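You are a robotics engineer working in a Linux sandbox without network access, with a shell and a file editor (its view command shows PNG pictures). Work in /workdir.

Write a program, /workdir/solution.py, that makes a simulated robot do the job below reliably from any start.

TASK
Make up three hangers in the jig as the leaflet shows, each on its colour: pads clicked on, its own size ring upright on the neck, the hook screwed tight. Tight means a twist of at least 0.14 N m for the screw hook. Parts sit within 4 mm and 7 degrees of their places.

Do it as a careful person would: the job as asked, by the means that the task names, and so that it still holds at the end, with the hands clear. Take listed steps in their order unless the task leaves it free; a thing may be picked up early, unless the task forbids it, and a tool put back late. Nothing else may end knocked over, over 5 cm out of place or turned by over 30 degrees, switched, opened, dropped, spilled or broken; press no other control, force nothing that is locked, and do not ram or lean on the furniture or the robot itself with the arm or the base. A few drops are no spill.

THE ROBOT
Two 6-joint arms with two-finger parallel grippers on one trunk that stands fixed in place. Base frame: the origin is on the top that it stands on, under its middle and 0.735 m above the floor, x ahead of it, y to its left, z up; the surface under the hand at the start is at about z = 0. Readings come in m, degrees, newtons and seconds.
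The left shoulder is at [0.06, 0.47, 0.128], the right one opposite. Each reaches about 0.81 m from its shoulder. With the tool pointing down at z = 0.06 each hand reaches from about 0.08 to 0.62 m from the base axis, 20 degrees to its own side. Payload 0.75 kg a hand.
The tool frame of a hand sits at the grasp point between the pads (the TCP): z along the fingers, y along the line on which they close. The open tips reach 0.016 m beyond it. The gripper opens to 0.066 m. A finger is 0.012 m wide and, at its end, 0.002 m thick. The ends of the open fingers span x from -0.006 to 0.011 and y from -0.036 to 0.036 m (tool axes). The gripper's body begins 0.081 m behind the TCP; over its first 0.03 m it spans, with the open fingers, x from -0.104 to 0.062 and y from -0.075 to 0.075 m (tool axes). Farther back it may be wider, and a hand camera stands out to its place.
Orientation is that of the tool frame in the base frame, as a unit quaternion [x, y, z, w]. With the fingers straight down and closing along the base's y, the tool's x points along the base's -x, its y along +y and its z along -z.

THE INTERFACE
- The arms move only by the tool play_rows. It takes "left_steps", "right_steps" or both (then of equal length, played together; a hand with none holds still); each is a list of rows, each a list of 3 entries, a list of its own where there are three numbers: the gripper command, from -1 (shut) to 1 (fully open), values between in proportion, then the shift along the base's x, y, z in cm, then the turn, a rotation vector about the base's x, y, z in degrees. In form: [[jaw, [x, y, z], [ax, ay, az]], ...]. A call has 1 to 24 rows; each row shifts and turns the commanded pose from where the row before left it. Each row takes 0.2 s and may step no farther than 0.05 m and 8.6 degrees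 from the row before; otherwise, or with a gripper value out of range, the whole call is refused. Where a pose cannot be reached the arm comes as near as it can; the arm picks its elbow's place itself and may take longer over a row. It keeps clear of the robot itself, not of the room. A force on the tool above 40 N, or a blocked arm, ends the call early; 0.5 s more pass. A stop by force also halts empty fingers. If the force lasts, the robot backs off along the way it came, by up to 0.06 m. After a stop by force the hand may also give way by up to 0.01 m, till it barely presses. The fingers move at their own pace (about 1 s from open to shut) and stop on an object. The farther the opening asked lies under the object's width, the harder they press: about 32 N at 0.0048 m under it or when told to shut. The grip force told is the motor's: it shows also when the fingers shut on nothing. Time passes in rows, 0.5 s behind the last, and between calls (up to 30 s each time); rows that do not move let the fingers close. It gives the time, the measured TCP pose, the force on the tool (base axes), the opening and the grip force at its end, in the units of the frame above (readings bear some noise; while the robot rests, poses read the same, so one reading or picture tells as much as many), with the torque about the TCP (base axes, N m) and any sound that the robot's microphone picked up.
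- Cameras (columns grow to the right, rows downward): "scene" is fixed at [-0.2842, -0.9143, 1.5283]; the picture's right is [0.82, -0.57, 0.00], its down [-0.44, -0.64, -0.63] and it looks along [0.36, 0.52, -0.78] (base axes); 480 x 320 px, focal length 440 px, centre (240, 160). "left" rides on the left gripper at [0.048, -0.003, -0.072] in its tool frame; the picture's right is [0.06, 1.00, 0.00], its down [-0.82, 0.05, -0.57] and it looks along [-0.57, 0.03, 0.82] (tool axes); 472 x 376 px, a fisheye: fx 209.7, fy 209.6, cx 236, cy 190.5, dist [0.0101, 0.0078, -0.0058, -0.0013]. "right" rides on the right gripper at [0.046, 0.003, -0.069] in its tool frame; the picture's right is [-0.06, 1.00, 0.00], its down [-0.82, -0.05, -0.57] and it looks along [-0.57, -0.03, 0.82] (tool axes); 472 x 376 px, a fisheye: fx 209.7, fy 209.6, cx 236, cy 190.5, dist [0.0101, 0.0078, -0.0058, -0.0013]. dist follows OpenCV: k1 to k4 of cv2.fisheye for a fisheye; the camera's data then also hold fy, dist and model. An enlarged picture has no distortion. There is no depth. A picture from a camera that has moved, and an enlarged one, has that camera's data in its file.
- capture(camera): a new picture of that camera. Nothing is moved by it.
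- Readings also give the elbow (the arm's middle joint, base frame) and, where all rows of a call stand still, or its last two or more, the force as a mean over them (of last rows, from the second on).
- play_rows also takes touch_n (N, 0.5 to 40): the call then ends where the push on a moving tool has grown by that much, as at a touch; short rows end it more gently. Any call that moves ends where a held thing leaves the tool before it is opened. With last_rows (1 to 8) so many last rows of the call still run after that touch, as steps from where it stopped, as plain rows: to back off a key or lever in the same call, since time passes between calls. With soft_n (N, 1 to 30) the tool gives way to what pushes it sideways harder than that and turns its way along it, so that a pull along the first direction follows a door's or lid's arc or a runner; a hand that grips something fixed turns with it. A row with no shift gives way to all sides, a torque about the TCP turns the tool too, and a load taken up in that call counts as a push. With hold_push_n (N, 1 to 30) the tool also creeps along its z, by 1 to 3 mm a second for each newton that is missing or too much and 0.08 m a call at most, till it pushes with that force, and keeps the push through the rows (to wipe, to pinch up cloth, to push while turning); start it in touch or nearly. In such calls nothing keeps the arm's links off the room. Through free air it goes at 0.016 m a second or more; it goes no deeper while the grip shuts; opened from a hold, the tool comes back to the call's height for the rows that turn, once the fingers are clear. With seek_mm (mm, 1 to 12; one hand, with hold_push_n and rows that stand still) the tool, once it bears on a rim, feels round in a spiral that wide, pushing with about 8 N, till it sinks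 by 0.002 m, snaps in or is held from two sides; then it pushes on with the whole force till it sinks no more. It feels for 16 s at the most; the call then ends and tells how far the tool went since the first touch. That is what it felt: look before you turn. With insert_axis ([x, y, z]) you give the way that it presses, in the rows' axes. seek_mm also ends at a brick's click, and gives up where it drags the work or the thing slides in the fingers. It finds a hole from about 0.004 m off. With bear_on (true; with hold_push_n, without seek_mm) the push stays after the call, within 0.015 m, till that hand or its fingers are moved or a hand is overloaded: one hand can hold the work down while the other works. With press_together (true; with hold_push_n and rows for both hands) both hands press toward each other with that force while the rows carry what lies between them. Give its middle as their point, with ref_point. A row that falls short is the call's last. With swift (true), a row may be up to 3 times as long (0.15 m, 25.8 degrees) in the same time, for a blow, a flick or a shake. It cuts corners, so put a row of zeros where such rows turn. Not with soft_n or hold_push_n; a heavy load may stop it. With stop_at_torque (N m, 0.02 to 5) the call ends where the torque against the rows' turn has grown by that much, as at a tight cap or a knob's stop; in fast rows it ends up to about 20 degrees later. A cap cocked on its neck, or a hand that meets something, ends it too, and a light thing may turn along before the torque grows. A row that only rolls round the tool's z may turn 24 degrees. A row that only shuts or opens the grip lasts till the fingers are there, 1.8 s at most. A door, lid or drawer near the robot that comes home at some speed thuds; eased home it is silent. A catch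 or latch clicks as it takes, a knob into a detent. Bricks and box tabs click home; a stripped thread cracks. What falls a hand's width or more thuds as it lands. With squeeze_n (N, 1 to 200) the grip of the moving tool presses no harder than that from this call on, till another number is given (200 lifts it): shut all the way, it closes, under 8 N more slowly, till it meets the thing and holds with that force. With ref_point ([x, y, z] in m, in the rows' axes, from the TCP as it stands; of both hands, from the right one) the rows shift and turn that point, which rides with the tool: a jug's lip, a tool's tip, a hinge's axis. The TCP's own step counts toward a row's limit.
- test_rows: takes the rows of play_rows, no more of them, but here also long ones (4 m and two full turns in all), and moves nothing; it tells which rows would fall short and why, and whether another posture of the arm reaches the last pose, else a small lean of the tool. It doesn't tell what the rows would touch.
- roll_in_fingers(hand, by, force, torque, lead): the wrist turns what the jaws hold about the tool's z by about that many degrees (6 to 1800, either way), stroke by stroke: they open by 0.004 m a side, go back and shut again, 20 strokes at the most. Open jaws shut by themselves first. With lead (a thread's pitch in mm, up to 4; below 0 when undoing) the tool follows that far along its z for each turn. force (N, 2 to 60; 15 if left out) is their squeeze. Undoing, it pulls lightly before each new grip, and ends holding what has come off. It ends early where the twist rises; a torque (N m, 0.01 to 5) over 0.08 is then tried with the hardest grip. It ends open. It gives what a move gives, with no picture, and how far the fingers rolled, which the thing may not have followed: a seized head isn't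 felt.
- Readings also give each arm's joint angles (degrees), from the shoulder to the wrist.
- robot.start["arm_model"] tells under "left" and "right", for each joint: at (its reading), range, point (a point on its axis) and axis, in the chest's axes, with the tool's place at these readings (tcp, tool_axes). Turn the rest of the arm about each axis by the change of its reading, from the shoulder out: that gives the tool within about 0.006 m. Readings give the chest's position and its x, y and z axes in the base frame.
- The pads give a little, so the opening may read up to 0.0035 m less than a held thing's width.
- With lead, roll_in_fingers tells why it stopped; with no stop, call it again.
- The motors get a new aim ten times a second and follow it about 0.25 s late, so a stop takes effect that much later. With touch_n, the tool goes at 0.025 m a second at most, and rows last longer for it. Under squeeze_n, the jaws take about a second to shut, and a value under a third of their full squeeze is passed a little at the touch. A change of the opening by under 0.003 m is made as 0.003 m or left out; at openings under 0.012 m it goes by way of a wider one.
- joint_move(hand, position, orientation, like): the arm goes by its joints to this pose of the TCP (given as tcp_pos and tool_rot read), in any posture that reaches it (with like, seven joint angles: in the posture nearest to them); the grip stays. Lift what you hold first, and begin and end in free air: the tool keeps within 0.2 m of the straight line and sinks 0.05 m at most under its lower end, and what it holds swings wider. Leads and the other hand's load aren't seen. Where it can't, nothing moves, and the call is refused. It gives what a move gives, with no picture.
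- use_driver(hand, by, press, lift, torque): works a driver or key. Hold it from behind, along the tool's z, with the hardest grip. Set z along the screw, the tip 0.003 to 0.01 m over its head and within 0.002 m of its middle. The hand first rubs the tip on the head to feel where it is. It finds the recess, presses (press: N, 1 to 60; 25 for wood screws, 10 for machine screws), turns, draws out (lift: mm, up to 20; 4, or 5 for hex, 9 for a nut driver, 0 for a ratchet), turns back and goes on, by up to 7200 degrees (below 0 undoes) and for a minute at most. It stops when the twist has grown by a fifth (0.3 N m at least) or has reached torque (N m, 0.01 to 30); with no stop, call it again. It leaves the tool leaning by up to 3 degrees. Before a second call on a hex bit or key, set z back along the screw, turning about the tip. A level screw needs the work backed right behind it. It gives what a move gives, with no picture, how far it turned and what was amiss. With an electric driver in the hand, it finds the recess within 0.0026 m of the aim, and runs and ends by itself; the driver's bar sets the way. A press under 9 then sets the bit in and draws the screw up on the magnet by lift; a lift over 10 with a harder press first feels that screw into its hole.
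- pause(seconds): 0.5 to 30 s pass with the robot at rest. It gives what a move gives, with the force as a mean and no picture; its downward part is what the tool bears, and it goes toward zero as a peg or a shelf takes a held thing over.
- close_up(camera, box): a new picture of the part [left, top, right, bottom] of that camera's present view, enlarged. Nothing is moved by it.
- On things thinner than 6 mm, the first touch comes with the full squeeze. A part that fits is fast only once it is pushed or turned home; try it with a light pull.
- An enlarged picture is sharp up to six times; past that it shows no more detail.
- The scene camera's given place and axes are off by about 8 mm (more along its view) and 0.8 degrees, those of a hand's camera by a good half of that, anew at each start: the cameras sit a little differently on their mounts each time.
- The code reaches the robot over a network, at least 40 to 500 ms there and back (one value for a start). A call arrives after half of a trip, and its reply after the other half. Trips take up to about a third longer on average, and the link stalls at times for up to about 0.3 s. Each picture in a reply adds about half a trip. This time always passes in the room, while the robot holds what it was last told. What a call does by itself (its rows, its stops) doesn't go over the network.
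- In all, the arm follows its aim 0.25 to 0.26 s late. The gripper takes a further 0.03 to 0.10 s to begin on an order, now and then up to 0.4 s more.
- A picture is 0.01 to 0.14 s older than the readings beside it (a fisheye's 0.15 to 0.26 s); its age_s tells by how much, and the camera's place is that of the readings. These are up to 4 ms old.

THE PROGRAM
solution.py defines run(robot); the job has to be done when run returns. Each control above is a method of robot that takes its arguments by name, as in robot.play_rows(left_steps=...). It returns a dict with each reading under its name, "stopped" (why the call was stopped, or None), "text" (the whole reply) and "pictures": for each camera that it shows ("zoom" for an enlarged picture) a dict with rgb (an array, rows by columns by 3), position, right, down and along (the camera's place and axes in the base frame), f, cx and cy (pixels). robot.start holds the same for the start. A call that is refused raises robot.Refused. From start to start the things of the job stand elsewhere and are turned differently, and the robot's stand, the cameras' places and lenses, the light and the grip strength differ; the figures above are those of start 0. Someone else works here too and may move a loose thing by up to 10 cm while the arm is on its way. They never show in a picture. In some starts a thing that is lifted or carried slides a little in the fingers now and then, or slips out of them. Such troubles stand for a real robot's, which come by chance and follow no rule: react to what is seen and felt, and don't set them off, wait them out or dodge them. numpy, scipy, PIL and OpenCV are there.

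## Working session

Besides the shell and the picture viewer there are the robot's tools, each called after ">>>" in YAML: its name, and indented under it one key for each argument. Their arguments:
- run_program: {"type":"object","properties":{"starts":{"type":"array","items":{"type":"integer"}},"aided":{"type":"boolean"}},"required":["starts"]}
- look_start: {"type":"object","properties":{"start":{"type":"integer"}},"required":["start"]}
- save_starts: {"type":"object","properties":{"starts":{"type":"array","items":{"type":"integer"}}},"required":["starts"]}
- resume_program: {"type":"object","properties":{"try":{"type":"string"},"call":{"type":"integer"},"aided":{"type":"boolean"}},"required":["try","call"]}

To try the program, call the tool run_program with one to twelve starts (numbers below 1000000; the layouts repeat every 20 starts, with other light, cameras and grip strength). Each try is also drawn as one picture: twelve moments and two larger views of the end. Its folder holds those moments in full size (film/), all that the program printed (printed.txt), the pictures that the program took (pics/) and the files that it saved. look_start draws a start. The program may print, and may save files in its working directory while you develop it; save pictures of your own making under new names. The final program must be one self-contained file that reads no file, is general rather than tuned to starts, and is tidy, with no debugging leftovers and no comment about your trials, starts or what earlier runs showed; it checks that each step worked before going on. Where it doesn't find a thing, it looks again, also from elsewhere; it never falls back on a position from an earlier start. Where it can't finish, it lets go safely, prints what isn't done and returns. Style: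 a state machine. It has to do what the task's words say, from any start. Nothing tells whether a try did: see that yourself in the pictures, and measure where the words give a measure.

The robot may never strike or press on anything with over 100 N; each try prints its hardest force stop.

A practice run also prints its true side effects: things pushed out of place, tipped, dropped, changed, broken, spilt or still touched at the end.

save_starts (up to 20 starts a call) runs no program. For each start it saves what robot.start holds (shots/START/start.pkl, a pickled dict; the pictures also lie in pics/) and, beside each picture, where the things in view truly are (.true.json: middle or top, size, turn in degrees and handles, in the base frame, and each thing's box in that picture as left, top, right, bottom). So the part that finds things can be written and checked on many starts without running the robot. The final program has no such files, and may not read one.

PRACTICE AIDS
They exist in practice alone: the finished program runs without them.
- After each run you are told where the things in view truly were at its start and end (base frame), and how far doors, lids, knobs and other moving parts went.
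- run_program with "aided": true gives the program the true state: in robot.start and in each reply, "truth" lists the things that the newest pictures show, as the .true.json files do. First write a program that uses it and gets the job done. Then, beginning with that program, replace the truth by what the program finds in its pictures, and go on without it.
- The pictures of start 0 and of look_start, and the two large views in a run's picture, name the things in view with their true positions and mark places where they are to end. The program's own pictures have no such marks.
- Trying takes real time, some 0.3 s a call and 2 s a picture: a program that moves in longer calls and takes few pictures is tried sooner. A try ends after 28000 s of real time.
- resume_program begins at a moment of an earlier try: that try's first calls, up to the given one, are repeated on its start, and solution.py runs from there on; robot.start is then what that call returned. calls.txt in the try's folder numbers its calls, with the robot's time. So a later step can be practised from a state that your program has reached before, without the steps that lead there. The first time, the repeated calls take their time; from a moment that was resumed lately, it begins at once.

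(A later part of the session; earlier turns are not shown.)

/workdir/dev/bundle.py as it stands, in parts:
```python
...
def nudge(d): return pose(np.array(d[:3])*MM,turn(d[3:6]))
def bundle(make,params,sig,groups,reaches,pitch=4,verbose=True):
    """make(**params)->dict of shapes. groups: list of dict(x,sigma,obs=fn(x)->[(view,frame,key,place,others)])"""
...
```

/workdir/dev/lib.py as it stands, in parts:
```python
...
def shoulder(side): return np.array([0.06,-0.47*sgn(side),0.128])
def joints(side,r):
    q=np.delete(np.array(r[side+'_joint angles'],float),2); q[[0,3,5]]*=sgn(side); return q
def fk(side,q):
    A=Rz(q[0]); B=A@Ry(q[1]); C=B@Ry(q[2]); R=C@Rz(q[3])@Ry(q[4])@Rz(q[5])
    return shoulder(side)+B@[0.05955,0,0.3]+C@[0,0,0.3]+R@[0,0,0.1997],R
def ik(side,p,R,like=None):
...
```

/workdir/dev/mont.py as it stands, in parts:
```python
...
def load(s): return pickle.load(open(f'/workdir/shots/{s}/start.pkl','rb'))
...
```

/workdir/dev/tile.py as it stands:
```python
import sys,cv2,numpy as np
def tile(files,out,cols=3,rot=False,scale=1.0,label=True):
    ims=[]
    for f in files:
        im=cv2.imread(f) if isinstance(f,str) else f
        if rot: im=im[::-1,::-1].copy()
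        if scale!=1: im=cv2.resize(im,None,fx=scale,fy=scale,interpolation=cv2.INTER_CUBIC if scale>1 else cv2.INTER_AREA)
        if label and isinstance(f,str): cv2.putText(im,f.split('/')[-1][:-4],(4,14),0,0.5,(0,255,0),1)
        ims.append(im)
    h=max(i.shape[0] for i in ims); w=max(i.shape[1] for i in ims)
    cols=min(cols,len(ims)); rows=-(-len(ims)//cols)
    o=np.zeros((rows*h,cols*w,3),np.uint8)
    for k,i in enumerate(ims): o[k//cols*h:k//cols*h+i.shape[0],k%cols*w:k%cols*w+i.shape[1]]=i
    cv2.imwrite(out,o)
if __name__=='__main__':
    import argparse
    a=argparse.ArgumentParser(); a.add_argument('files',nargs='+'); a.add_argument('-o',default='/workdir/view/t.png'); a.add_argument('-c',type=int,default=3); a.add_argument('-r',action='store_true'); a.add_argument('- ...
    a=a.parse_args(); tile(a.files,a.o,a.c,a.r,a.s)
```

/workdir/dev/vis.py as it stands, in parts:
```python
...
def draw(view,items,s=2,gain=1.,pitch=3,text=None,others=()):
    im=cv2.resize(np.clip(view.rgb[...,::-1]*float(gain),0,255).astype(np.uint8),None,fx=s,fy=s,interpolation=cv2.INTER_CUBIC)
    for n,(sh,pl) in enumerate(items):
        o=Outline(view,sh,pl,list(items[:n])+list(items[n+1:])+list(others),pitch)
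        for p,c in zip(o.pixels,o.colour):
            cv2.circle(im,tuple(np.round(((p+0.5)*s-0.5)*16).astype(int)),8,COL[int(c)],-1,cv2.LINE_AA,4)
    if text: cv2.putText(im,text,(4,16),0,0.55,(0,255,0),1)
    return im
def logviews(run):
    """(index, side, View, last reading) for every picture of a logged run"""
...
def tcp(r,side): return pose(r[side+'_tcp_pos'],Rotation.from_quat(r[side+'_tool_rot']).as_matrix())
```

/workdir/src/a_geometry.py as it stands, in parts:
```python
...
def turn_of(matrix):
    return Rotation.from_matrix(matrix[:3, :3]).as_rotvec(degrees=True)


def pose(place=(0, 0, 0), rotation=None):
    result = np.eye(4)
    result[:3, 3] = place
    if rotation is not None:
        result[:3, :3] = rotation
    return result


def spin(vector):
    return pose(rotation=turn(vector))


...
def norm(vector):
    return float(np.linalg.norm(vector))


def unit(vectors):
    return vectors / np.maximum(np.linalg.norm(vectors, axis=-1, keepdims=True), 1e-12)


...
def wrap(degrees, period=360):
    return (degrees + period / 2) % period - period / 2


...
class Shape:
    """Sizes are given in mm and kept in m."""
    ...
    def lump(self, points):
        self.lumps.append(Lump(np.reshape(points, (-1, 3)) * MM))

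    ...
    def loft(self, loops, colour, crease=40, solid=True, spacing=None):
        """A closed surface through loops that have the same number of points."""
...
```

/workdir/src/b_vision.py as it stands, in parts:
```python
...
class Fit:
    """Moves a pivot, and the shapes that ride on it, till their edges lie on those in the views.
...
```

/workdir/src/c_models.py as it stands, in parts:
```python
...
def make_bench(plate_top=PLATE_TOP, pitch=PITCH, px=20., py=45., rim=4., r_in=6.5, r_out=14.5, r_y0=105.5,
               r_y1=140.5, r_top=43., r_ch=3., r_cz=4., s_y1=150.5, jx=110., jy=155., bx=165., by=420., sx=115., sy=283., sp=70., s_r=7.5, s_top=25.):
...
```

```bash
cd /workdir/dev; cat > t4.py <<'E'
from vis import *
import lib
for s in (0,9):
  vs=logviews((8,s))
  for side in ('left','right'):
    M=np.array([np.r_[(m:=inv(tcp(v.reading,side))@v.frame)[:3,3]*1000,turn_of(m)] for v in vs if v.side==side and v.tag=='survey'])
    print(s,side,M.mean(0),M.std(0)); print(M[:6,:3].T)
    M=np.array([np.r_[(m:=inv(pose(*lib.fk(side,joints(side,v.reading))))@v.frame)[:3,3]*1000,turn_of(m)] for v in vs if v.side==side and v.tag=='survey'])
    print('  fk',M.mean(0),M.std(0))
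E
python3 t4.py
```

```text
0 left [ 47.42  -2.92 -71.62 -28.06 -26.43  83.64] [0.5  0.44 0.2  0.09 0.09 0.05]
[[ 48.51  48.34  47.11  46.94  46.74  47.44]
 [ -2.88  -3.09  -2.32  -3.11  -2.61  -3.5 ]
 [-71.27 -71.6  -71.82 -71.71 -71.62 -71.62]]
  fk [ 47.43  -2.93 -71.56 -28.11 -26.46  83.61] [0.48 0.49 0.3  0.09 0.09 0.05]
0 right [ 45.71   2.66 -68.59 -26.92 -28.54  90.27] [0.2  0.23 0.18 0.07 0.08 0.05]
[[ 45.84  45.71  45.91  45.4   45.65  45.87]
 [  2.52   2.26   3.03   2.53   2.79   2.52]
 [-68.62 -68.88 -68.75 -68.72 -68.5  -68.52]]
  fk [ 45.73   2.69 -68.54 -26.94 -28.59  90.29] [0.23 0.24 0.32 0.07 0.07 0.05]
9 left [ 47.31  -2.65 -71.76 -28.07 -26.43  83.54] [0.68 0.7  0.26 0.05 0.07 0.05]
[[ 47.17  48.29  47.94  46.53  46.89  46.63]
 [ -3.74  -2.32  -1.91  -3.25  -3.83  -2.11]
 [-72.09 -71.76 -71.88 -71.95 -71.96 -71.82]]
  fk [ 47.28  -2.72 -71.72 -28.13 -26.43  83.48] [0.66 0.7  0.36 0.06 0.07 0.04]
9 right [ 47.46   2.93 -70.7  -26.89 -28.51  90.13] [0.32 0.29 0.18 0.08 0.08 0.05]
[[ 47.29  47.69  46.99  47.18  47.29  47.04]
 [  3.09   3.15   2.87   2.83   3.64   2.78]
 [-70.8  -70.6  -70.59 -70.6  -70.97 -70.58]]
  fk [ 47.46   2.89 -70.72 -26.91 -28.54  90.16] [0.39 0.35 0.32 0.08 0.08 0.05]
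```

```bash
cd /workdir/dev; cat > t5.py <<'E'
from bundle import *
data=pickle.load(open('fing.pkl','rb'))
def make(xa,xb,t0,y0,xA,xB,t1,y1,tb):
    out={}
    for s in (-1,1):
        f=Shape(0.7)
        f.loft([[(xa,s*y0,16),(xb,s*y0,16),(xb,s*(y0+t0),16),(xa,s*(y0+t0),16)],[(xA,s*y1,-30),(xB,s*y1,-30),(xB,s*(y1+t1),-30),(xA,s*(y1+tb),-30)]],DARK,crease=179)
        out[s]=f
    return out
P=dict(xa=-2.,xb=8.,t0=1.5,y0=0.,xA=-19.,xB=17.5,t1=13.,y1=4.5,tb=13.)
groups=[]
for k,vs in data.items():
    for v in vs: v.rs=2 if v.zoom else 1
    m=vs[0].mount
    def obs(x,vs=vs,m=m):
        fr=pose(x[:3]*MM)@m@spin(x[3:])
        return [(v,fr,s,pose((0,s*v.w/2,0)),[]) for v in vs for s in (-1,1)]
    groups.append(dict(x=np.zeros(6),sigma=np.array([3,3,3,.4,.4,.4]),obs=obs,only=lambda p:p[:,2]>-0.0285,key=k))
sig={k:3 for k in P}; sig['tb']=.01
P=bundle(make,P,{k:.01 for k in P},groups,[25,15],verbose=False)
P=bundle(make,P,sig,groups,[10,6,4,3,2,2])
for g in groups: print(g['key'],g['x'],round(g['share'],2))
print(np.mean([g['x'] for g in groups],0))
S=make(**P); ims=[]
for v,fr,key,pl,_ in groups[4]['obs'](groups[4]['x'])[::2]:
    v.frame=fr; ims.append(draw(v,[(S[s],pose((0,s*v.w/2,0))) for s in (-1,1)],1))
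tile([ims[i] for i in (0,1,6,7)],'/workdir/view/t.png',4)
pickle.dump({g['key']:g['obs'](g['x'])[0][1] for g in groups},open('mounts.pkl','wb'))
E
python3 t5.py
```

```text
reach 10 n 14968 share 0.99 rms 0.32
reach 6 n 15545 share 0.99 rms 0.28
reach 4 n 15633 share 0.99 rms 0.28
reach 3 n 15632 share 0.99 rms 0.28
reach 2 n 15632 share 0.99 rms 0.28
reach 2 n 15631 share 0.99 rms 0.28
xa=-1.50(0.76), xb=8.53(0.76), t0=1.59(0.04), y0=-0.07(0.01), xA=-18.10(0.75), xB=17.39(0.75), t1=18.00(0.09), y1=4.59(0.02), tb=13.00(0.01)
(0, 'left') [ 4.35  0.71  4.07 -0.06 -0.24 -0.56] 0.99
(0, 'right') [  7.38  -0.59 -12.16   0.37  -0.21   0.01] 0.97
(1, 'left') [-1.76 -4.13 -1.94 -0.32  0.69  0.24] 1.0
(1, 'right') [-5.43 -1.29 -3.78  0.4   0.09  0.32] 1.0
(7, 'left') [-4.24 -2.27  3.79 -0.05  0.14  0.27] 1.0
(7, 'right') [-1.13 -1.03  1.53  0.27 -0.39  0.15] 1.0
(9, 'left') [-2.61  1.72  5.88 -0.65 -0.25  0.24] 1.0
(9, 'right') [ 3.3   0.7   5.49 -0.33 -0.44 -0.03] 0.99
(15, 'left') [-3.73 -2.12  7.75  0.15 -0.02 -0.62] 0.99
(15, 'right') [-0.57 -0.71  3.16 -0.21 -0.31  0.33] 1.0
(19, 'left') [ 6.49  1.06 -2.34  0.31 -0.38  0.35] 0.99
(19, 'right') [-3.87  2.7   1.03  0.21  0.26 -0.1 ] 0.99
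[-0.15 -0.44  1.04  0.01 -0.09  0.05]
```

View /workdir/view/t.png

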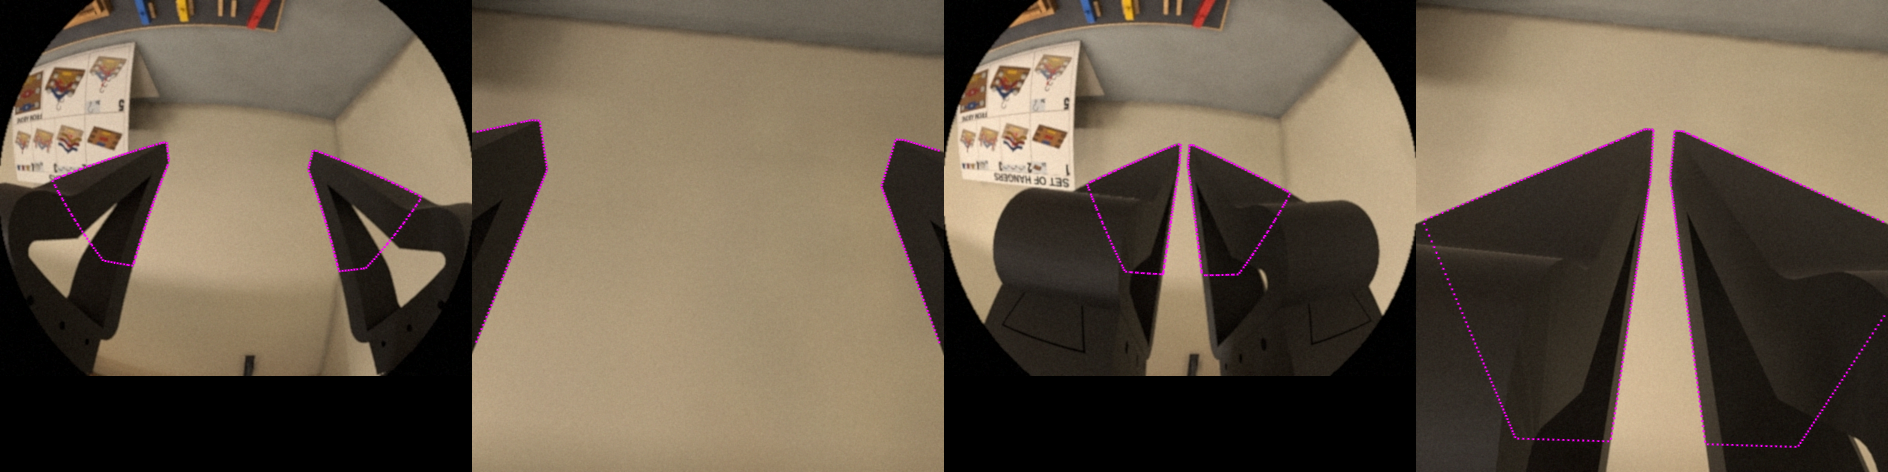

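```bash
cd /workdir/dev; cat >> ../src/c_models.py <<'E'


def make_finger(side):
    finger = Shape(0.7)
    tip = [(-1.5, -0.07, 16), (8.53, -0.07, 16), (8.53, 1.52, 16), (-1.5, 1.52, 16)]
    root = [(-18.1, 4.59, -30), (17.39, 4.59, -30), (17.39, 22.59, -30), (-18.1, 17.6, -30)]
    finger.loft(np.array([tip, root]) * [1, side, 1], DARK, crease=179)
    finger.lump(np.array(root + [(x, y, -58) for x in (-29, 23) for y in (7, 28)]) * [1, side, 1])
    finger.lump([(x, side * y, z) for x, z in ((-29, -50), (20, -42), (29, -45), (33, -56), (22, -81),
                                              (-24, -81)) for y in (6, 30)])
    return finger


FINGERS = {side: make_finger(side) for side in (-1, 1)}


def fingers_at(opening):
    return [(FINGERS[side], pose((0, side * opening / 2, 0))) for side in (-1, 1)]
E
cat > t6.py <<'E'
from bundle import *
import itertools
mounts=pickle.load(open('mounts.pkl','rb'))
JY={0:.09,1:.04,7:-.01,9:.09,15:-.01,19:.09}
B=make_bench(); allv=[]
for s in JY:
    J=pose((0.37,JY[s],0)); vs=logviews((8,s))
    for side in ('left','right'):
        v0=[v for v in vs if v.side==side][0]; rep=inv(tcp(v0.reading,side))@v0.frame
        last=np.eye(4); sh=[]
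        for v in vs:
            if v.side!=side or v.tag!='survey': continue
            v.read=v.frame@inv(rep); v.mount=mounts[(s,side)]; v.J=J; v.start=s
            v.screens=[(f,inv(v.mount)@p,1.5*MM) for f,p in fingers_at(v.reading[side+'_grip_width'])]
            best=None
            for G in (last,np.eye(4),spin([3,0,0]),spin([-3,0,0]),spin([0,3,0]),spin([0,-3,0]),spin([0,0,4]),spin([0,0,-4])):
                T=v.read@G; v.frame=T@v.mount
                f=Fit([v],[(B,inv(T)@J)],T,np.array([.008]*3+[4]*3),[25,12,5,3])
                if best is None or f.share>best[0]: best=(f.share,inv(f.motion)@T,f.count)
                if best[0]>0.75: break
            v.share,v.true,v.count=best; v.frame=v.true@v.mount; sh.append(v.share)
            if v.share>.6: last=inv(v.read)@v.true; allv.append(v)
        print(s,side,np.sort(sh)[[0,1,2,18,-1]])
pickle.dump(allv,open('survey.pkl','wb'))
import inspect
P={k:p.default for k,p in inspect.signature(make_bench).parameters.items()}
groups=[dict(x=np.zeros(6),sigma=np.array([5,5,5,2,2,2.]),obs=lambda x,v=v,fr=v.frame:[(v,fr@nudge(x),'b',v.J,[])]) for v in allv[::4]]
sig={k:2 for k in P if k not in('pitch','sx','sy','sp','s_r','s_top')}
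P=bundle(lambda **k:{'b':make_bench(**k)},P,sig,groups,[3,3,2,2])
E
python3 t6.py
```

```text
0 left [0.79 0.81 0.81 0.87 0.93]
0 right [0.82 0.83 0.83 0.87 0.9 ]
1 left [0.78 0.79 0.8  0.85 0.9 ]
1 right [0.75 0.83 0.84 0.87 0.92]
7 left [0.78 0.78 0.79 0.84 0.89]
7 right [0.82 0.82 0.82 0.87 0.94]
9 left [0.81 0.81 0.82 0.85 0.93]
9 right [0.79 0.82 0.83 0.88 0.94]
15 left [0.8  0.8  0.81 0.87 0.92]
15 right [0.77 0.79 0.79 0.85 0.91]
19 left [0.79 0.82 0.82 0.87 0.93]
19 right [0.76 0.79 0.8  0.85 0.9 ]
reach 3 n 69490 share 0.84 rms 0.49
reach 3 n 70692 share 0.85 rms 0.47
reach 2 n 67321 share 0.85 rms 0.46
reach 2 n 66531 share 0.86 rms 0.45
plate_top=30.63(0.09), px=19.96(0.02), py=44.98(0.04), rim=4.54(1.16), r_in=6.55(0.03), r_out=14.88(0.02), r_y0=104.96(0.05), r_y1=142.71(0.06), r_top=42.91(0.10), r_ch=1.81(0.04), r_cz=9.18(0.26), s_y1=152.07(0.06), jx=109.50(0.03), jy=154.59(0.06), bx=164.59(1.16), by=419.86(1.16)
```

```bash
cd /workdir/dev; cat > t7.py <<'E'
from bundle import *
import lib, inspect
allv=pickle.load(open('survey.pkl','rb')); mounts=pickle.load(open('mounts.pkl','rb'))
P={k:p.default for k,p in inspect.signature(make_bench).parameters.items()}
P.update(plate_top=31,r_out=14.8,r_y0=105,r_y1=141,s_y1=151,jx=109.5,jy=154.6,by=420.2,rim=5)
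B=make_bench(**P); J=pose((0.37,0.09,0))
# zoom pictures of run 4
zs=[]
for v in logviews(4):
    if v.side!='left': continue
    T=tcp(v.reading,'left'); m=mounts[(0,'left')]; v.J=J
    v.screens=[(f,inv(m)@p,1.5*MM) for f,p in fingers_at(0.066)]
    if not v.zoom:
        v.frame=T@m; f=Fit([v],[(B,inv(T)@J)],T,np.array([.008]*3+[4]*3),[30,20,10,4,3]); fr=v.frame=inv(f.motion)@v.frame
    elif v.index in (4,7,8,11,16,18):
        v.frame=fr; v.rs=2; zs.append(v)
groups=[dict(x=np.zeros(6),sigma=np.array([1,1,1,.5,.5,.5]),obs=lambda x,v=v,fr=v.frame:[(v,fr@nudge(x),'b',v.J,[])]) for v in zs+allv[::12]]
sig={k:2 for k in P if k not in('pitch','sx','sy','sp','s_r','s_top','rim','plate_top')}
P=bundle(lambda **k:{'b':make_bench(**k)},P,sig,groups,[4,3,3,2,2])
B=make_bench(**P)
ims=[]
for g in groups[1:5]:
    v,fr,*_=g['obs'](g['x'])[0]; v.frame=fr; ims.append(draw(v,[(B,J)],1,1.3))
tile(ims,'/workdir/view/t.png',4)
out=[]
for v in allv:
    v.frame=v.true@v.mount
    f=Fit([v],[(B,inv(v.true)@v.J)],v.true,np.array([.008]*3+[4]*3),[4,3,2],pitch=3)
    out.append(dict(start=v.start,side=v.side,true=inv(f.motion)@v.true,read=v.read,q=joints(v.side,v.reading),doubt=np.sqrt(np.diag(f.doubt)),index=v.index,share=f.share))
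pickle.dump(out,open('kin.pkl','wb'))
print(np.median([o['doubt'] for o in out],0)*[1e3,1e3,1e3,57,57,57])
E
python3 t7.py; cat > t8.py <<'E'
from vis import *
import lib
out=pickle.load(open('kin.pkl','rb'))
for s in (0,1,7,9,15,19):
  for side in ('left','right'):
    O=[o for o in out if o['start']==s and o['side']==side]
    d=np.array([np.r_[(o['true']-o['read'])[:3,3]*1e3,turn_of(o['true']@inv(o['read']))] for o in O])
    dq=np.array([wrap(lib.ik(side,o['true'][:3,3],o['true'][:3,:3])-lib.ik(side,o['read'][:3,3],o['read'][:3,:3])) for o in O])
    print(s,side[0],d.mean(0),d.std(0),'| dq',np.median(dq,0),dq.std(0))
E
python3 t8.py
```

```text
reach 4 n 26422 share 0.87 rms 0.46
reach 3 n 26345 share 0.88 rms 0.45
reach 3 n 26350 share 0.88 rms 0.45
reach 2 n 26347 share 0.88 rms 0.45
reach 2 n 26334 share 0.88 rms 0.45
px=19.98(0.03), py=44.96(0.05), r_in=6.45(0.02), r_out=14.84(0.02), r_y0=105.03(0.06), r_y1=140.89(0.06), r_top=43.08(0.06), r_ch=2.52(0.02), r_cz=3.91(0.07), s_y1=151.88(0.06), jx=109.52(0.04), jy=154.49(0.06), bx=165.37(0.05), by=420.89(0.21)
[0.38 0.39 0.27 0.1  0.1  0.05]Traceback (most recent call last):
  File "/workdir/dev/t8.py", line 8, in <module>
    dq=np.array([wrap(lib.ik(side,o['true'][:3,3],o['true'][:3,:3])-lib.ik(side,o['read'][:3,3],o['read'][:3,:3])) for o in O])
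                      ~~~~~~~~~~~~~~~~~~~~~~~~~~~~~~~~~~~~~~~~~~~~~^~~~~~~~~~~~~~~~~~~~~~~~~~~~~~~~~~~~~~~~~~~~~~
TypeError: unsupported operand type(s) for -: 'NoneType' and 'float'
```

View /workdir/view/t.png

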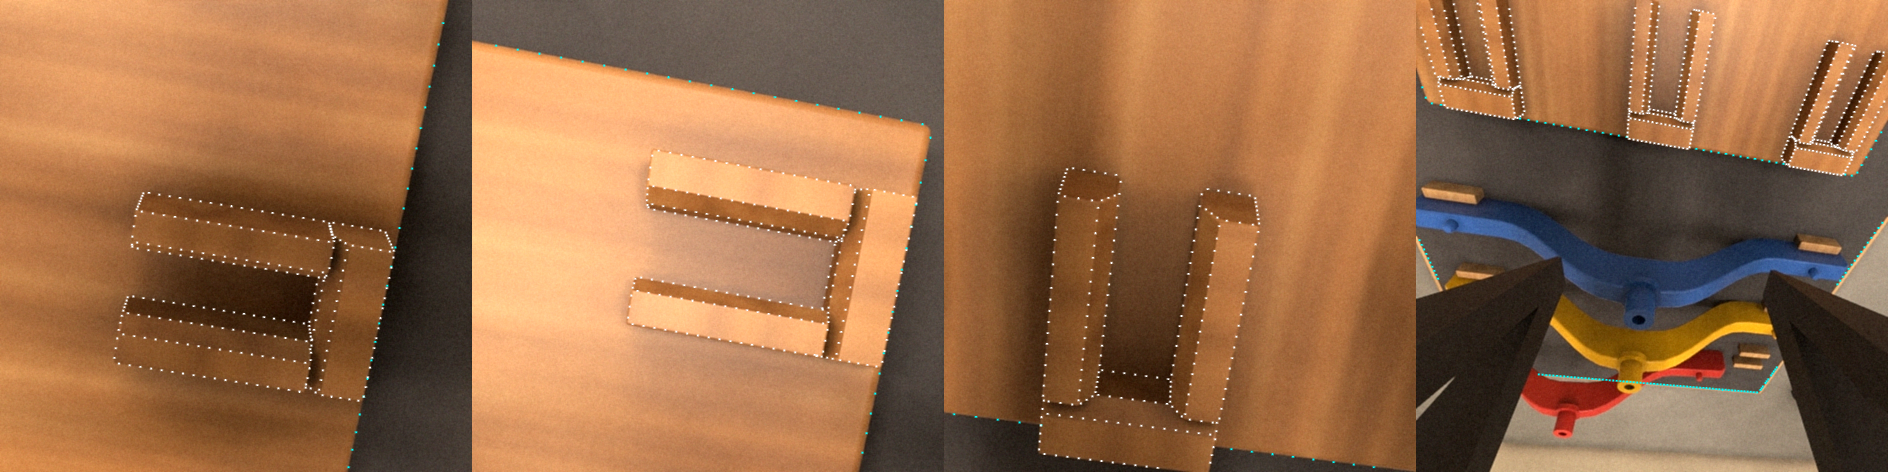

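```bash
cd /workdir/dev; cat > t8.py <<'E'
from vis import *
import lib
out=pickle.load(open('kin.pkl','rb'))
def chain(side,q):
    Rz,Ry=lib.Rz,lib.Ry
    A=Rz(q[0]); B=A@Ry(q[1]); C=B@Ry(q[2]); D=C@Rz(q[3]); E=D@Ry(q[4]); R=E@Rz(q[5])
    s=lib.shoulder(side); e=s+B@[0.05955,0,0.3]; w=e+C@[0,0,0.3]; t=w+R@[0,0,0.1997]
    return np.array([s,s,e,w,w,w]),np.array([Z,A@Y,A@Y,C@Z,D@Y,E@Z]),t,R
def feats(o,prev):
    pts,ax,t,R=chain(o['side'],o['q'])
    Jq=np.vstack([np.cross(ax,t-pts).T*1e3*np.pi/180,ax.T])
    masses=[((pts[1]+pts[2])/2,0.8,1),((pts[2]+pts[3])/2,0.7,3),(t-R[:,2]*0.11-R[:,0]*0.01,0.8,5)]
    tau=np.array([sum(np.cross(c-pts[j],[0,0,-9.81*m])@ax[j] for c,m,l in masses if j<=l) for j in range(6)])
    F={'off':Jq,'grav':Jq*tau,'sgng':Jq*np.tanh(tau/0.1),'dir':Jq*np.sign(o['q']-prev),
       'base':np.vstack([np.c_[np.eye(3),np.cross(np.eye(3),t-pts[0]).T*1e3*np.pi/180],np.c_[np.zeros((3,3)),np.eye(3)]]),
       'tool':np.block([[R,np.zeros((3,3))],[np.zeros((3,3)),R]]),
       'len':np.vstack([np.c_[unit(pts[2]-pts[1]),unit(pts[3]-pts[2])],np.zeros((3,2))]),
       'gain':Jq*(o['q']-[0,15,80,0,80,0])/57, 'sin':np.c_[Jq*np.sin(np.radians(o['q'])),Jq*np.cos(np.radians(o['q']))]}
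    return F
W=np.array([1,1,1,4,4,4.])
for use in (['off'],['off','tool'],['off','tool','base'],['off','grav','tool'],['off','grav','tool','dir'],['off','grav','sgng','tool','dir'],['off','grav','sgng','tool','dir','base','len'],['off','grav','sgng','tool','dir','gain']):
  res=[]
  print(use)
  for s in (0,1,7,9,15,19):
    for side in ('left','right'):
      O=[o for o in out if o['start']==s and o['side']==side]
      d=np.array([np.r_[(o['true']-o['read'])[:3,3]*1e3,turn_of(o['true']@inv(o['read']))] for o in O])[1:]
      A=np.array([np.hstack([feats(o,p['q'])[u] for u in use]) for p,o in zip(O,O[1:])])
      Aw=(A*W[:,None]).reshape(-1,A.shape[2]); x=np.linalg.solve(Aw.T@Aw+0.02*np.eye(A.shape[2]),Aw.T@(d*W).ravel())
      r=d-A@x; res.append(r)
      if use==['off']: print('  ',s,side[0],d.mean(0),d.std(0),x)
      if len(use)==5 and 'sgng' in use and s in (0,7,15): print('  ',s,side[0],*[f'{u}{x[6*i:6*i+6]}' for i,u in enumerate(use)])
  print('  rms',np.vstack(res).std(0))
E
python3 t8.py
```

```text
['off']
   0 l [ 8.79  5.58  7.71 -2.25  2.47  4.48] [51.97 23.07 28.67  0.81  1.35  0.32] [ 2.79  0.48 -1.69 -3.81  0.6  -1.98]
   0 r [-4.02  0.14  3.39  2.75  2.05  5.26] [2.22 2.43 4.08 2.39 1.85 0.75] [-1.28 -1.02  0.67  4.01 -0.52 -7.09]
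   1 l [-0.88  1.02 -0.47  0.48  0.87 -1.49] [7.33 4.55 6.63 0.9  0.88 0.43] [ 0.17  0.49 -0.59 -0.36  1.23  1.79]
   1 r [ 13.82 -10.9    3.71  -2.42  -0.29  -2.04] [46.2  39.08 17.56  0.76  0.93  0.74] [-1.07  1.61 -3.1  -2.32  3.16  1.28]
   7 l [ 1.21  0.98  1.32 -0.25  0.82  1.79] [7.83 4.33 4.1  0.34 0.54 0.51] [ 0.51  0.2  -0.51 -0.7   0.67 -1.31]
   7 r [-2.77  0.39  4.45  3.05  2.19 -1.46] [2.18 1.43 3.42 0.35 0.54 0.37] [-1.11 -0.93  0.6   3.61 -0.68  0.38]
   9 l [ 0.34 -5.34  1.5   1.51 -4.2  -1.13] [2.4  3.1  4.24 1.09 0.37 0.7 ] [-2.26 -0.17 -0.08  4.34 -1.45 -1.05]
   9 r [ 40.63 -15.68  25.87  -0.58   2.49  -2.47] [194.35  46.47 128.06   0.73   1.02   0.84] [-5.7   0.92 -4.8   1.95  3.76 -2.53]
   15 l [ 1.98  0.83 -0.78  2.02 -0.96  1.54] [2.68 2.62 1.82 0.52 0.74 0.51] [-0.71  0.65 -0.82  2.29  0.89 -2.33]
   15 r [ 3.46  3.04  4.68  0.73 -1.31 -0.42] [19.01  4.7  13.12  0.5   0.29  0.3 ] [ 0.08 -0.45 -0.09 -0.48 -1.31  0.47]
   19 l [-1.52 -6.94  3.2  -0.03 -4.19 -2.65] [4.99 2.83 7.69 0.85 0.65 0.53] [-2.1  -0.86  0.58  3.1  -2.53  0.65]
   19 r [-3.03 -3.15  5.79  3.89  4.46 -0.04] [2.7  2.68 4.86 1.34 1.12 0.82] [-2.52 -0.68 -0.05  6.26  1.14 -2.65]
  rms [60.17 18.8  38.57  0.76  0.81  0.4 ]
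['off', 'tool']
  rms [58.17 19.68 38.73  0.58  0.68  0.59]
['off', 'tool', 'base']
  rms [57.73 20.37 37.92  0.86  0.59  0.83]
['off', 'grav', 'tool']
  rms [58.01 19.59 37.7   0.91  0.82  0.65]
['off', 'grav', 'tool', 'dir']
  rms [55.87 19.17 37.69  1.12  1.43  1.4 ]
['off', 'grav', 'sgng', 'tool', 'dir']
   0 l off[ 2.77  0.88 15.94 -3.8  -4.49 -0.8 ] grav[  0.    -0.12  -8.21   7.37 -24.14  -1.27] sgng[ 0.    0.88 15.94 -0.9   4.16 -1.55] tool[ -3.95 -10.34 -34.67  -0.36   0.06  -0.8 ] dir[-1.04 -0.28 -0.81 -0.46  0.18  0.22]
   0 r off[-1.31 -0.77  0.67  4.01 -0.72 -3.55] grav[ 0.    0.08 -0.14  0.2   0.63 -0.11] sgng[ 0.   -0.77  0.67  0.07 -0.1  -0.01] tool[ 0.02  0.08 -0.68 -0.07  0.12 -3.55] dir[ 0.06 -0.03 -0.05  0.01  0.   -0.01]
   7 l off[ 0.48  0.08  0.62 -0.61  0.03 -0.68] grav[ 0.    0.04 -0.34  0.17  2.76 -0.01] sgng[ 0.    0.08  0.62 -0.2  -0.6  -0.75] tool[-0.07  1.15 -4.94  0.08 -0.01 -0.68] dir[-0.29 -0.05  0.17 -0.29  0.22 -0.14]
   7 r off[-1.12 -0.64  1.25  3.64 -0.83  0.18] grav[ 0.    0.05 -0.5   0.91  0.37 -0.13] sgng[ 0.   -0.64  1.25 -0.16 -0.06  0.08] tool[ 0.55 -0.64 -0.76 -0.02 -0.04  0.18] dir[-0.    0.02  0.04  0.01  0.02  0.03]
   15 l off[-0.75  0.49 -0.38  2.36  0.58 -1.17] grav[ 0.   -0.05  0.07 -2.25 -0.62 -0.1 ] sgng[ 0.    0.49 -0.38  0.45  0.01 -0.09] tool[ 0.15  0.74 -2.08  0.17  0.1  -1.17] dir[-0.12 -0.01  0.01 -0.07 -0.02 -0.07]
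   15 r off[ 0.21  0.51  3.58 -0.25 -1.69  0.28] grav[ 0.   -0.16 -2.03 -0.74  4.97 -0.03] sgng[ 0.    0.51  3.58  0.74 -1.36 -0.59] tool[ 2.65 -1.17 -6.2   0.21 -0.16  0.28] dir[-0.3   0.2   0.67  0.41  0.36 -0.08]
  rms [55.1  19.4  37.55  1.33  1.85  1.47]
['off', 'grav', 'sgng', 'tool', 'dir', 'base', 'len']
  rms [54.02 18.63 36.05  1.42  1.59  1.88]
['off', 'grav', 'sgng', 'tool', 'dir', 'gain']
  rms [54.33 17.97 37.11  1.62  1.82  1.82]
```

```bash
cd /workdir/dev; python3 - <<'E'
import re
s=open('t8.py').read()
s=s.replace("x=np.linalg.solve(Aw.T@Aw+0.02*np.eye(A.shape[2]),Aw.T@(d*W).ravel())\n      r=d-A@x; res.append(r)",
"""w=np.linalg.norm(d[:,:3],axis=1)<25
      for it in range(8):
        ww=np.repeat(w,6); x=np.linalg.solve((Aw.T*ww)@Aw+0.02*np.eye(A.shape[2]),(Aw.T*ww)@(d*W).ravel())
        r=d-A@x; e=np.linalg.norm(r*W,axis=1); w=1/(1+(e/np.median(e)/2)**4)
      res.append(r[w>.2])
      if len(use)==2: print('   out',s,side,[(o['index'],round(o['share'],2),round(float(k)),round(o['doubt'][:3].max()*1e3,1).item()) for o,k,ww in zip(O[1:],e,w) if ww<=.2])""")
s=s.replace("d.mean(0),d.std(0),x","np.median(d,0),x")
open('t8.py','w').write(s)
E
python3 t8.py
```

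```text
['off']
   0 l [-2.94  0.5   1.49 -2.28  2.16  4.54] [ 0.99 -0.83  1.04 -2.92 -0.74 -3.62]
   0 r [-3.99 -0.17  3.57  3.54  2.21  5.27] [-1.29 -1.04  0.69  4.01 -0.54 -7.09]
   1 l [ 0.95  1.99  0.73  0.55  0.88 -1.63] [ 0.45  0.48 -0.83 -0.38  1.42  2.03]
   1 r [ 3.02 -2.68  0.51 -2.46 -0.62 -2.07] [ 0.42  0.99 -1.47 -2.23  1.99  2.62]
   7 l [ 0.36  0.79  0.69 -0.29  0.91  1.84] [ 0.36  0.31 -0.58 -0.67  0.76 -1.51]
   7 r [-3.15  0.59  3.69  3.06  2.24 -1.54] [-1.08 -0.95  0.69  3.6  -0.72  0.39]
   9 l [ 0.35 -5.    1.38  1.61 -4.28 -1.08] [-2.24 -0.18 -0.08  4.33 -1.45 -1.05]
   9 r [ 0.59 -4.45 -1.31 -0.49  2.28 -2.62] [-0.92  0.71 -0.83  1.5   2.    1.86]
   15 l [ 2.39  1.23 -0.65  2.07 -0.95  1.55] [-0.63  0.65 -0.83  2.31  0.89 -2.25]
   15 r [-0.65  4.29  1.82  0.76 -1.38 -0.42] [ 0.71 -0.44  0.3  -0.62 -1.41  1.06]
   19 l [-2.11 -6.97  2.07  0.09 -4.07 -2.66] [-2.15 -0.99  1.11  2.96 -2.88  0.64]
   19 r [-3.   -3.18  5.7   4.09  4.48  0.03] [-2.51 -0.71 -0.02  6.28  1.11 -2.65]
  rms [1.12 1.08 1.01 0.19 0.17 0.11]
['off', 'tool']
   out 0 left [(71, 0.85, 9, 0.3), (73, 0.86, 20, 0.5), (75, 0.2, 114, 0.9), (77, 0.16, 365, 1.8)]
   out 0 right []
   out 1 left [(70, 0.82, 7, 0.6), (73, 0.77, 29, 0.5), (76, 0.44, 62, 0.5)]
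   out 1 right [(178, 0.88, 8, 0.5), (181, 0.85, 21, 0.5), (184, 0.18, 120, 1.7), (186, 0.14, 362, 2.7)]
   out 7 left [(69, 0.87, 6, 1.1), (72, 0.76, 23, 0.5), (75, 0.42, 55, 1.1)]
   out 7 right [(176, 0.83, 9, 0.5), (178, 0.76, 10, 0.5)]
   out 9 left []
   out 9 right [(165, 0.9, 7, 0.4), (167, 0.9, 15, 0.3), (169, 0.61, 59, 0.6), (171, 0.23, 289, 3.5), (173, 0.11, 1405, 5.9)]
   out 15 left [(71, 0.9, 4, 0.3), (73, 0.82, 21, 0.7)]
   out 15 right [(176, 0.88, 10, 0.6), (179, 0.84, 44, 0.6), (181, 0.34, 134, 0.8)]
   out 19 left [(68, 0.93, 8, 0.3), (70, 0.81, 22, 0.5), (73, 0.53, 49, 0.8)]
   out 19 right []
  rms [1.   0.96 0.98 0.16 0.15 0.11]
['off', 'tool', 'base']
  rms [0.4  0.45 0.36 0.11 0.1  0.06]
['off', 'grav', 'tool']
  rms [0.98 0.95 0.64 0.17 0.14 0.1 ]
['off', 'grav', 'tool', 'dir']
  rms [0.89 0.91 0.62 0.17 0.14 0.11]
['off', 'grav', 'sgng', 'tool', 'dir']
   0 l off[ 0.97 -0.57  0.41 -2.88 -1.01 -1.81] grav[ 0.    0.06  0.14 -0.06 -0.22  0.04] sgng[ 0.   -0.57  0.41 -0.03 -0.   -0.4 ] tool[ 0.39 -0.5  -1.53  0.08  0.1  -1.81] dir[ 0.05 -0.01 -0.04 -0.   -0.01 -0.03]
   0 r off[-1.31 -0.8   0.81  4.02 -0.74 -3.55] grav[ 0.    0.08 -0.21 -0.02  0.75 -0.13] sgng[ 0.   -0.8   0.81  0.1  -0.11  0.09] tool[-0.13  0.02 -0.58 -0.06  0.13 -3.55] dir[ 0.05 -0.04 -0.06  0.01 -0.   -0.02]
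   7 l off[ 0.33  0.18 -0.44 -0.66  0.45 -0.78] grav[ 0.    0.01  0.17 -0.5  -0.3   0.06] sgng[ 0.    0.18 -0.44  0.01 -0.01  0.13] tool[ 0.64  0.75 -2.19  0.09 -0.03 -0.78] dir[-0.02 -0.02  0.01 -0.01  0.01 -0.02]
   7 r off[-1.11 -0.64  1.17  3.63 -0.9   0.17] grav[ 0.    0.06 -0.43  0.4   0.31 -0.11] sgng[ 0.   -0.64  1.17 -0.1  -0.04  0.01] tool[ 0.39 -0.28 -1.03 -0.05 -0.06  0.17] dir[ 0.01  0.01  0.02 -0.03  0.04 -0.01]
   15 l off[-0.66  0.49 -0.55  2.35  0.73 -1.13] grav[ 0.   -0.04  0.12 -0.71 -0.19 -0.04] sgng[ 0.    0.49 -0.55  0.06 -0.01  0.11] tool[ 0.59  0.59 -1.21  0.17  0.11 -1.13] dir[-0.04 -0.02  0.   -0.02  0.   -0.02]
   15 r off[ 0.71 -0.38  0.18 -0.66 -1.41  0.54] grav[ 0.    0.05 -0.02  0.79 -0.21 -0.1 ] sgng[ 0.   -0.38  0.18 -0.19  0.03 -0.07] tool[-0.02  0.54  0.36 -0.11  0.03  0.54] dir[ 0.01  0.01  0.   -0.03  0.   -0.01]
  rms [0.89 0.91 0.63 0.17 0.14 0.11]
['off', 'grav', 'sgng', 'tool', 'dir', 'base', 'len']
  rms [0.38 0.4  0.34 0.08 0.08 0.06]
['off', 'grav', 'sgng', 'tool', 'dir', 'gain']
  rms [0.73 0.82 0.63 0.17 0.13 0.13]
```

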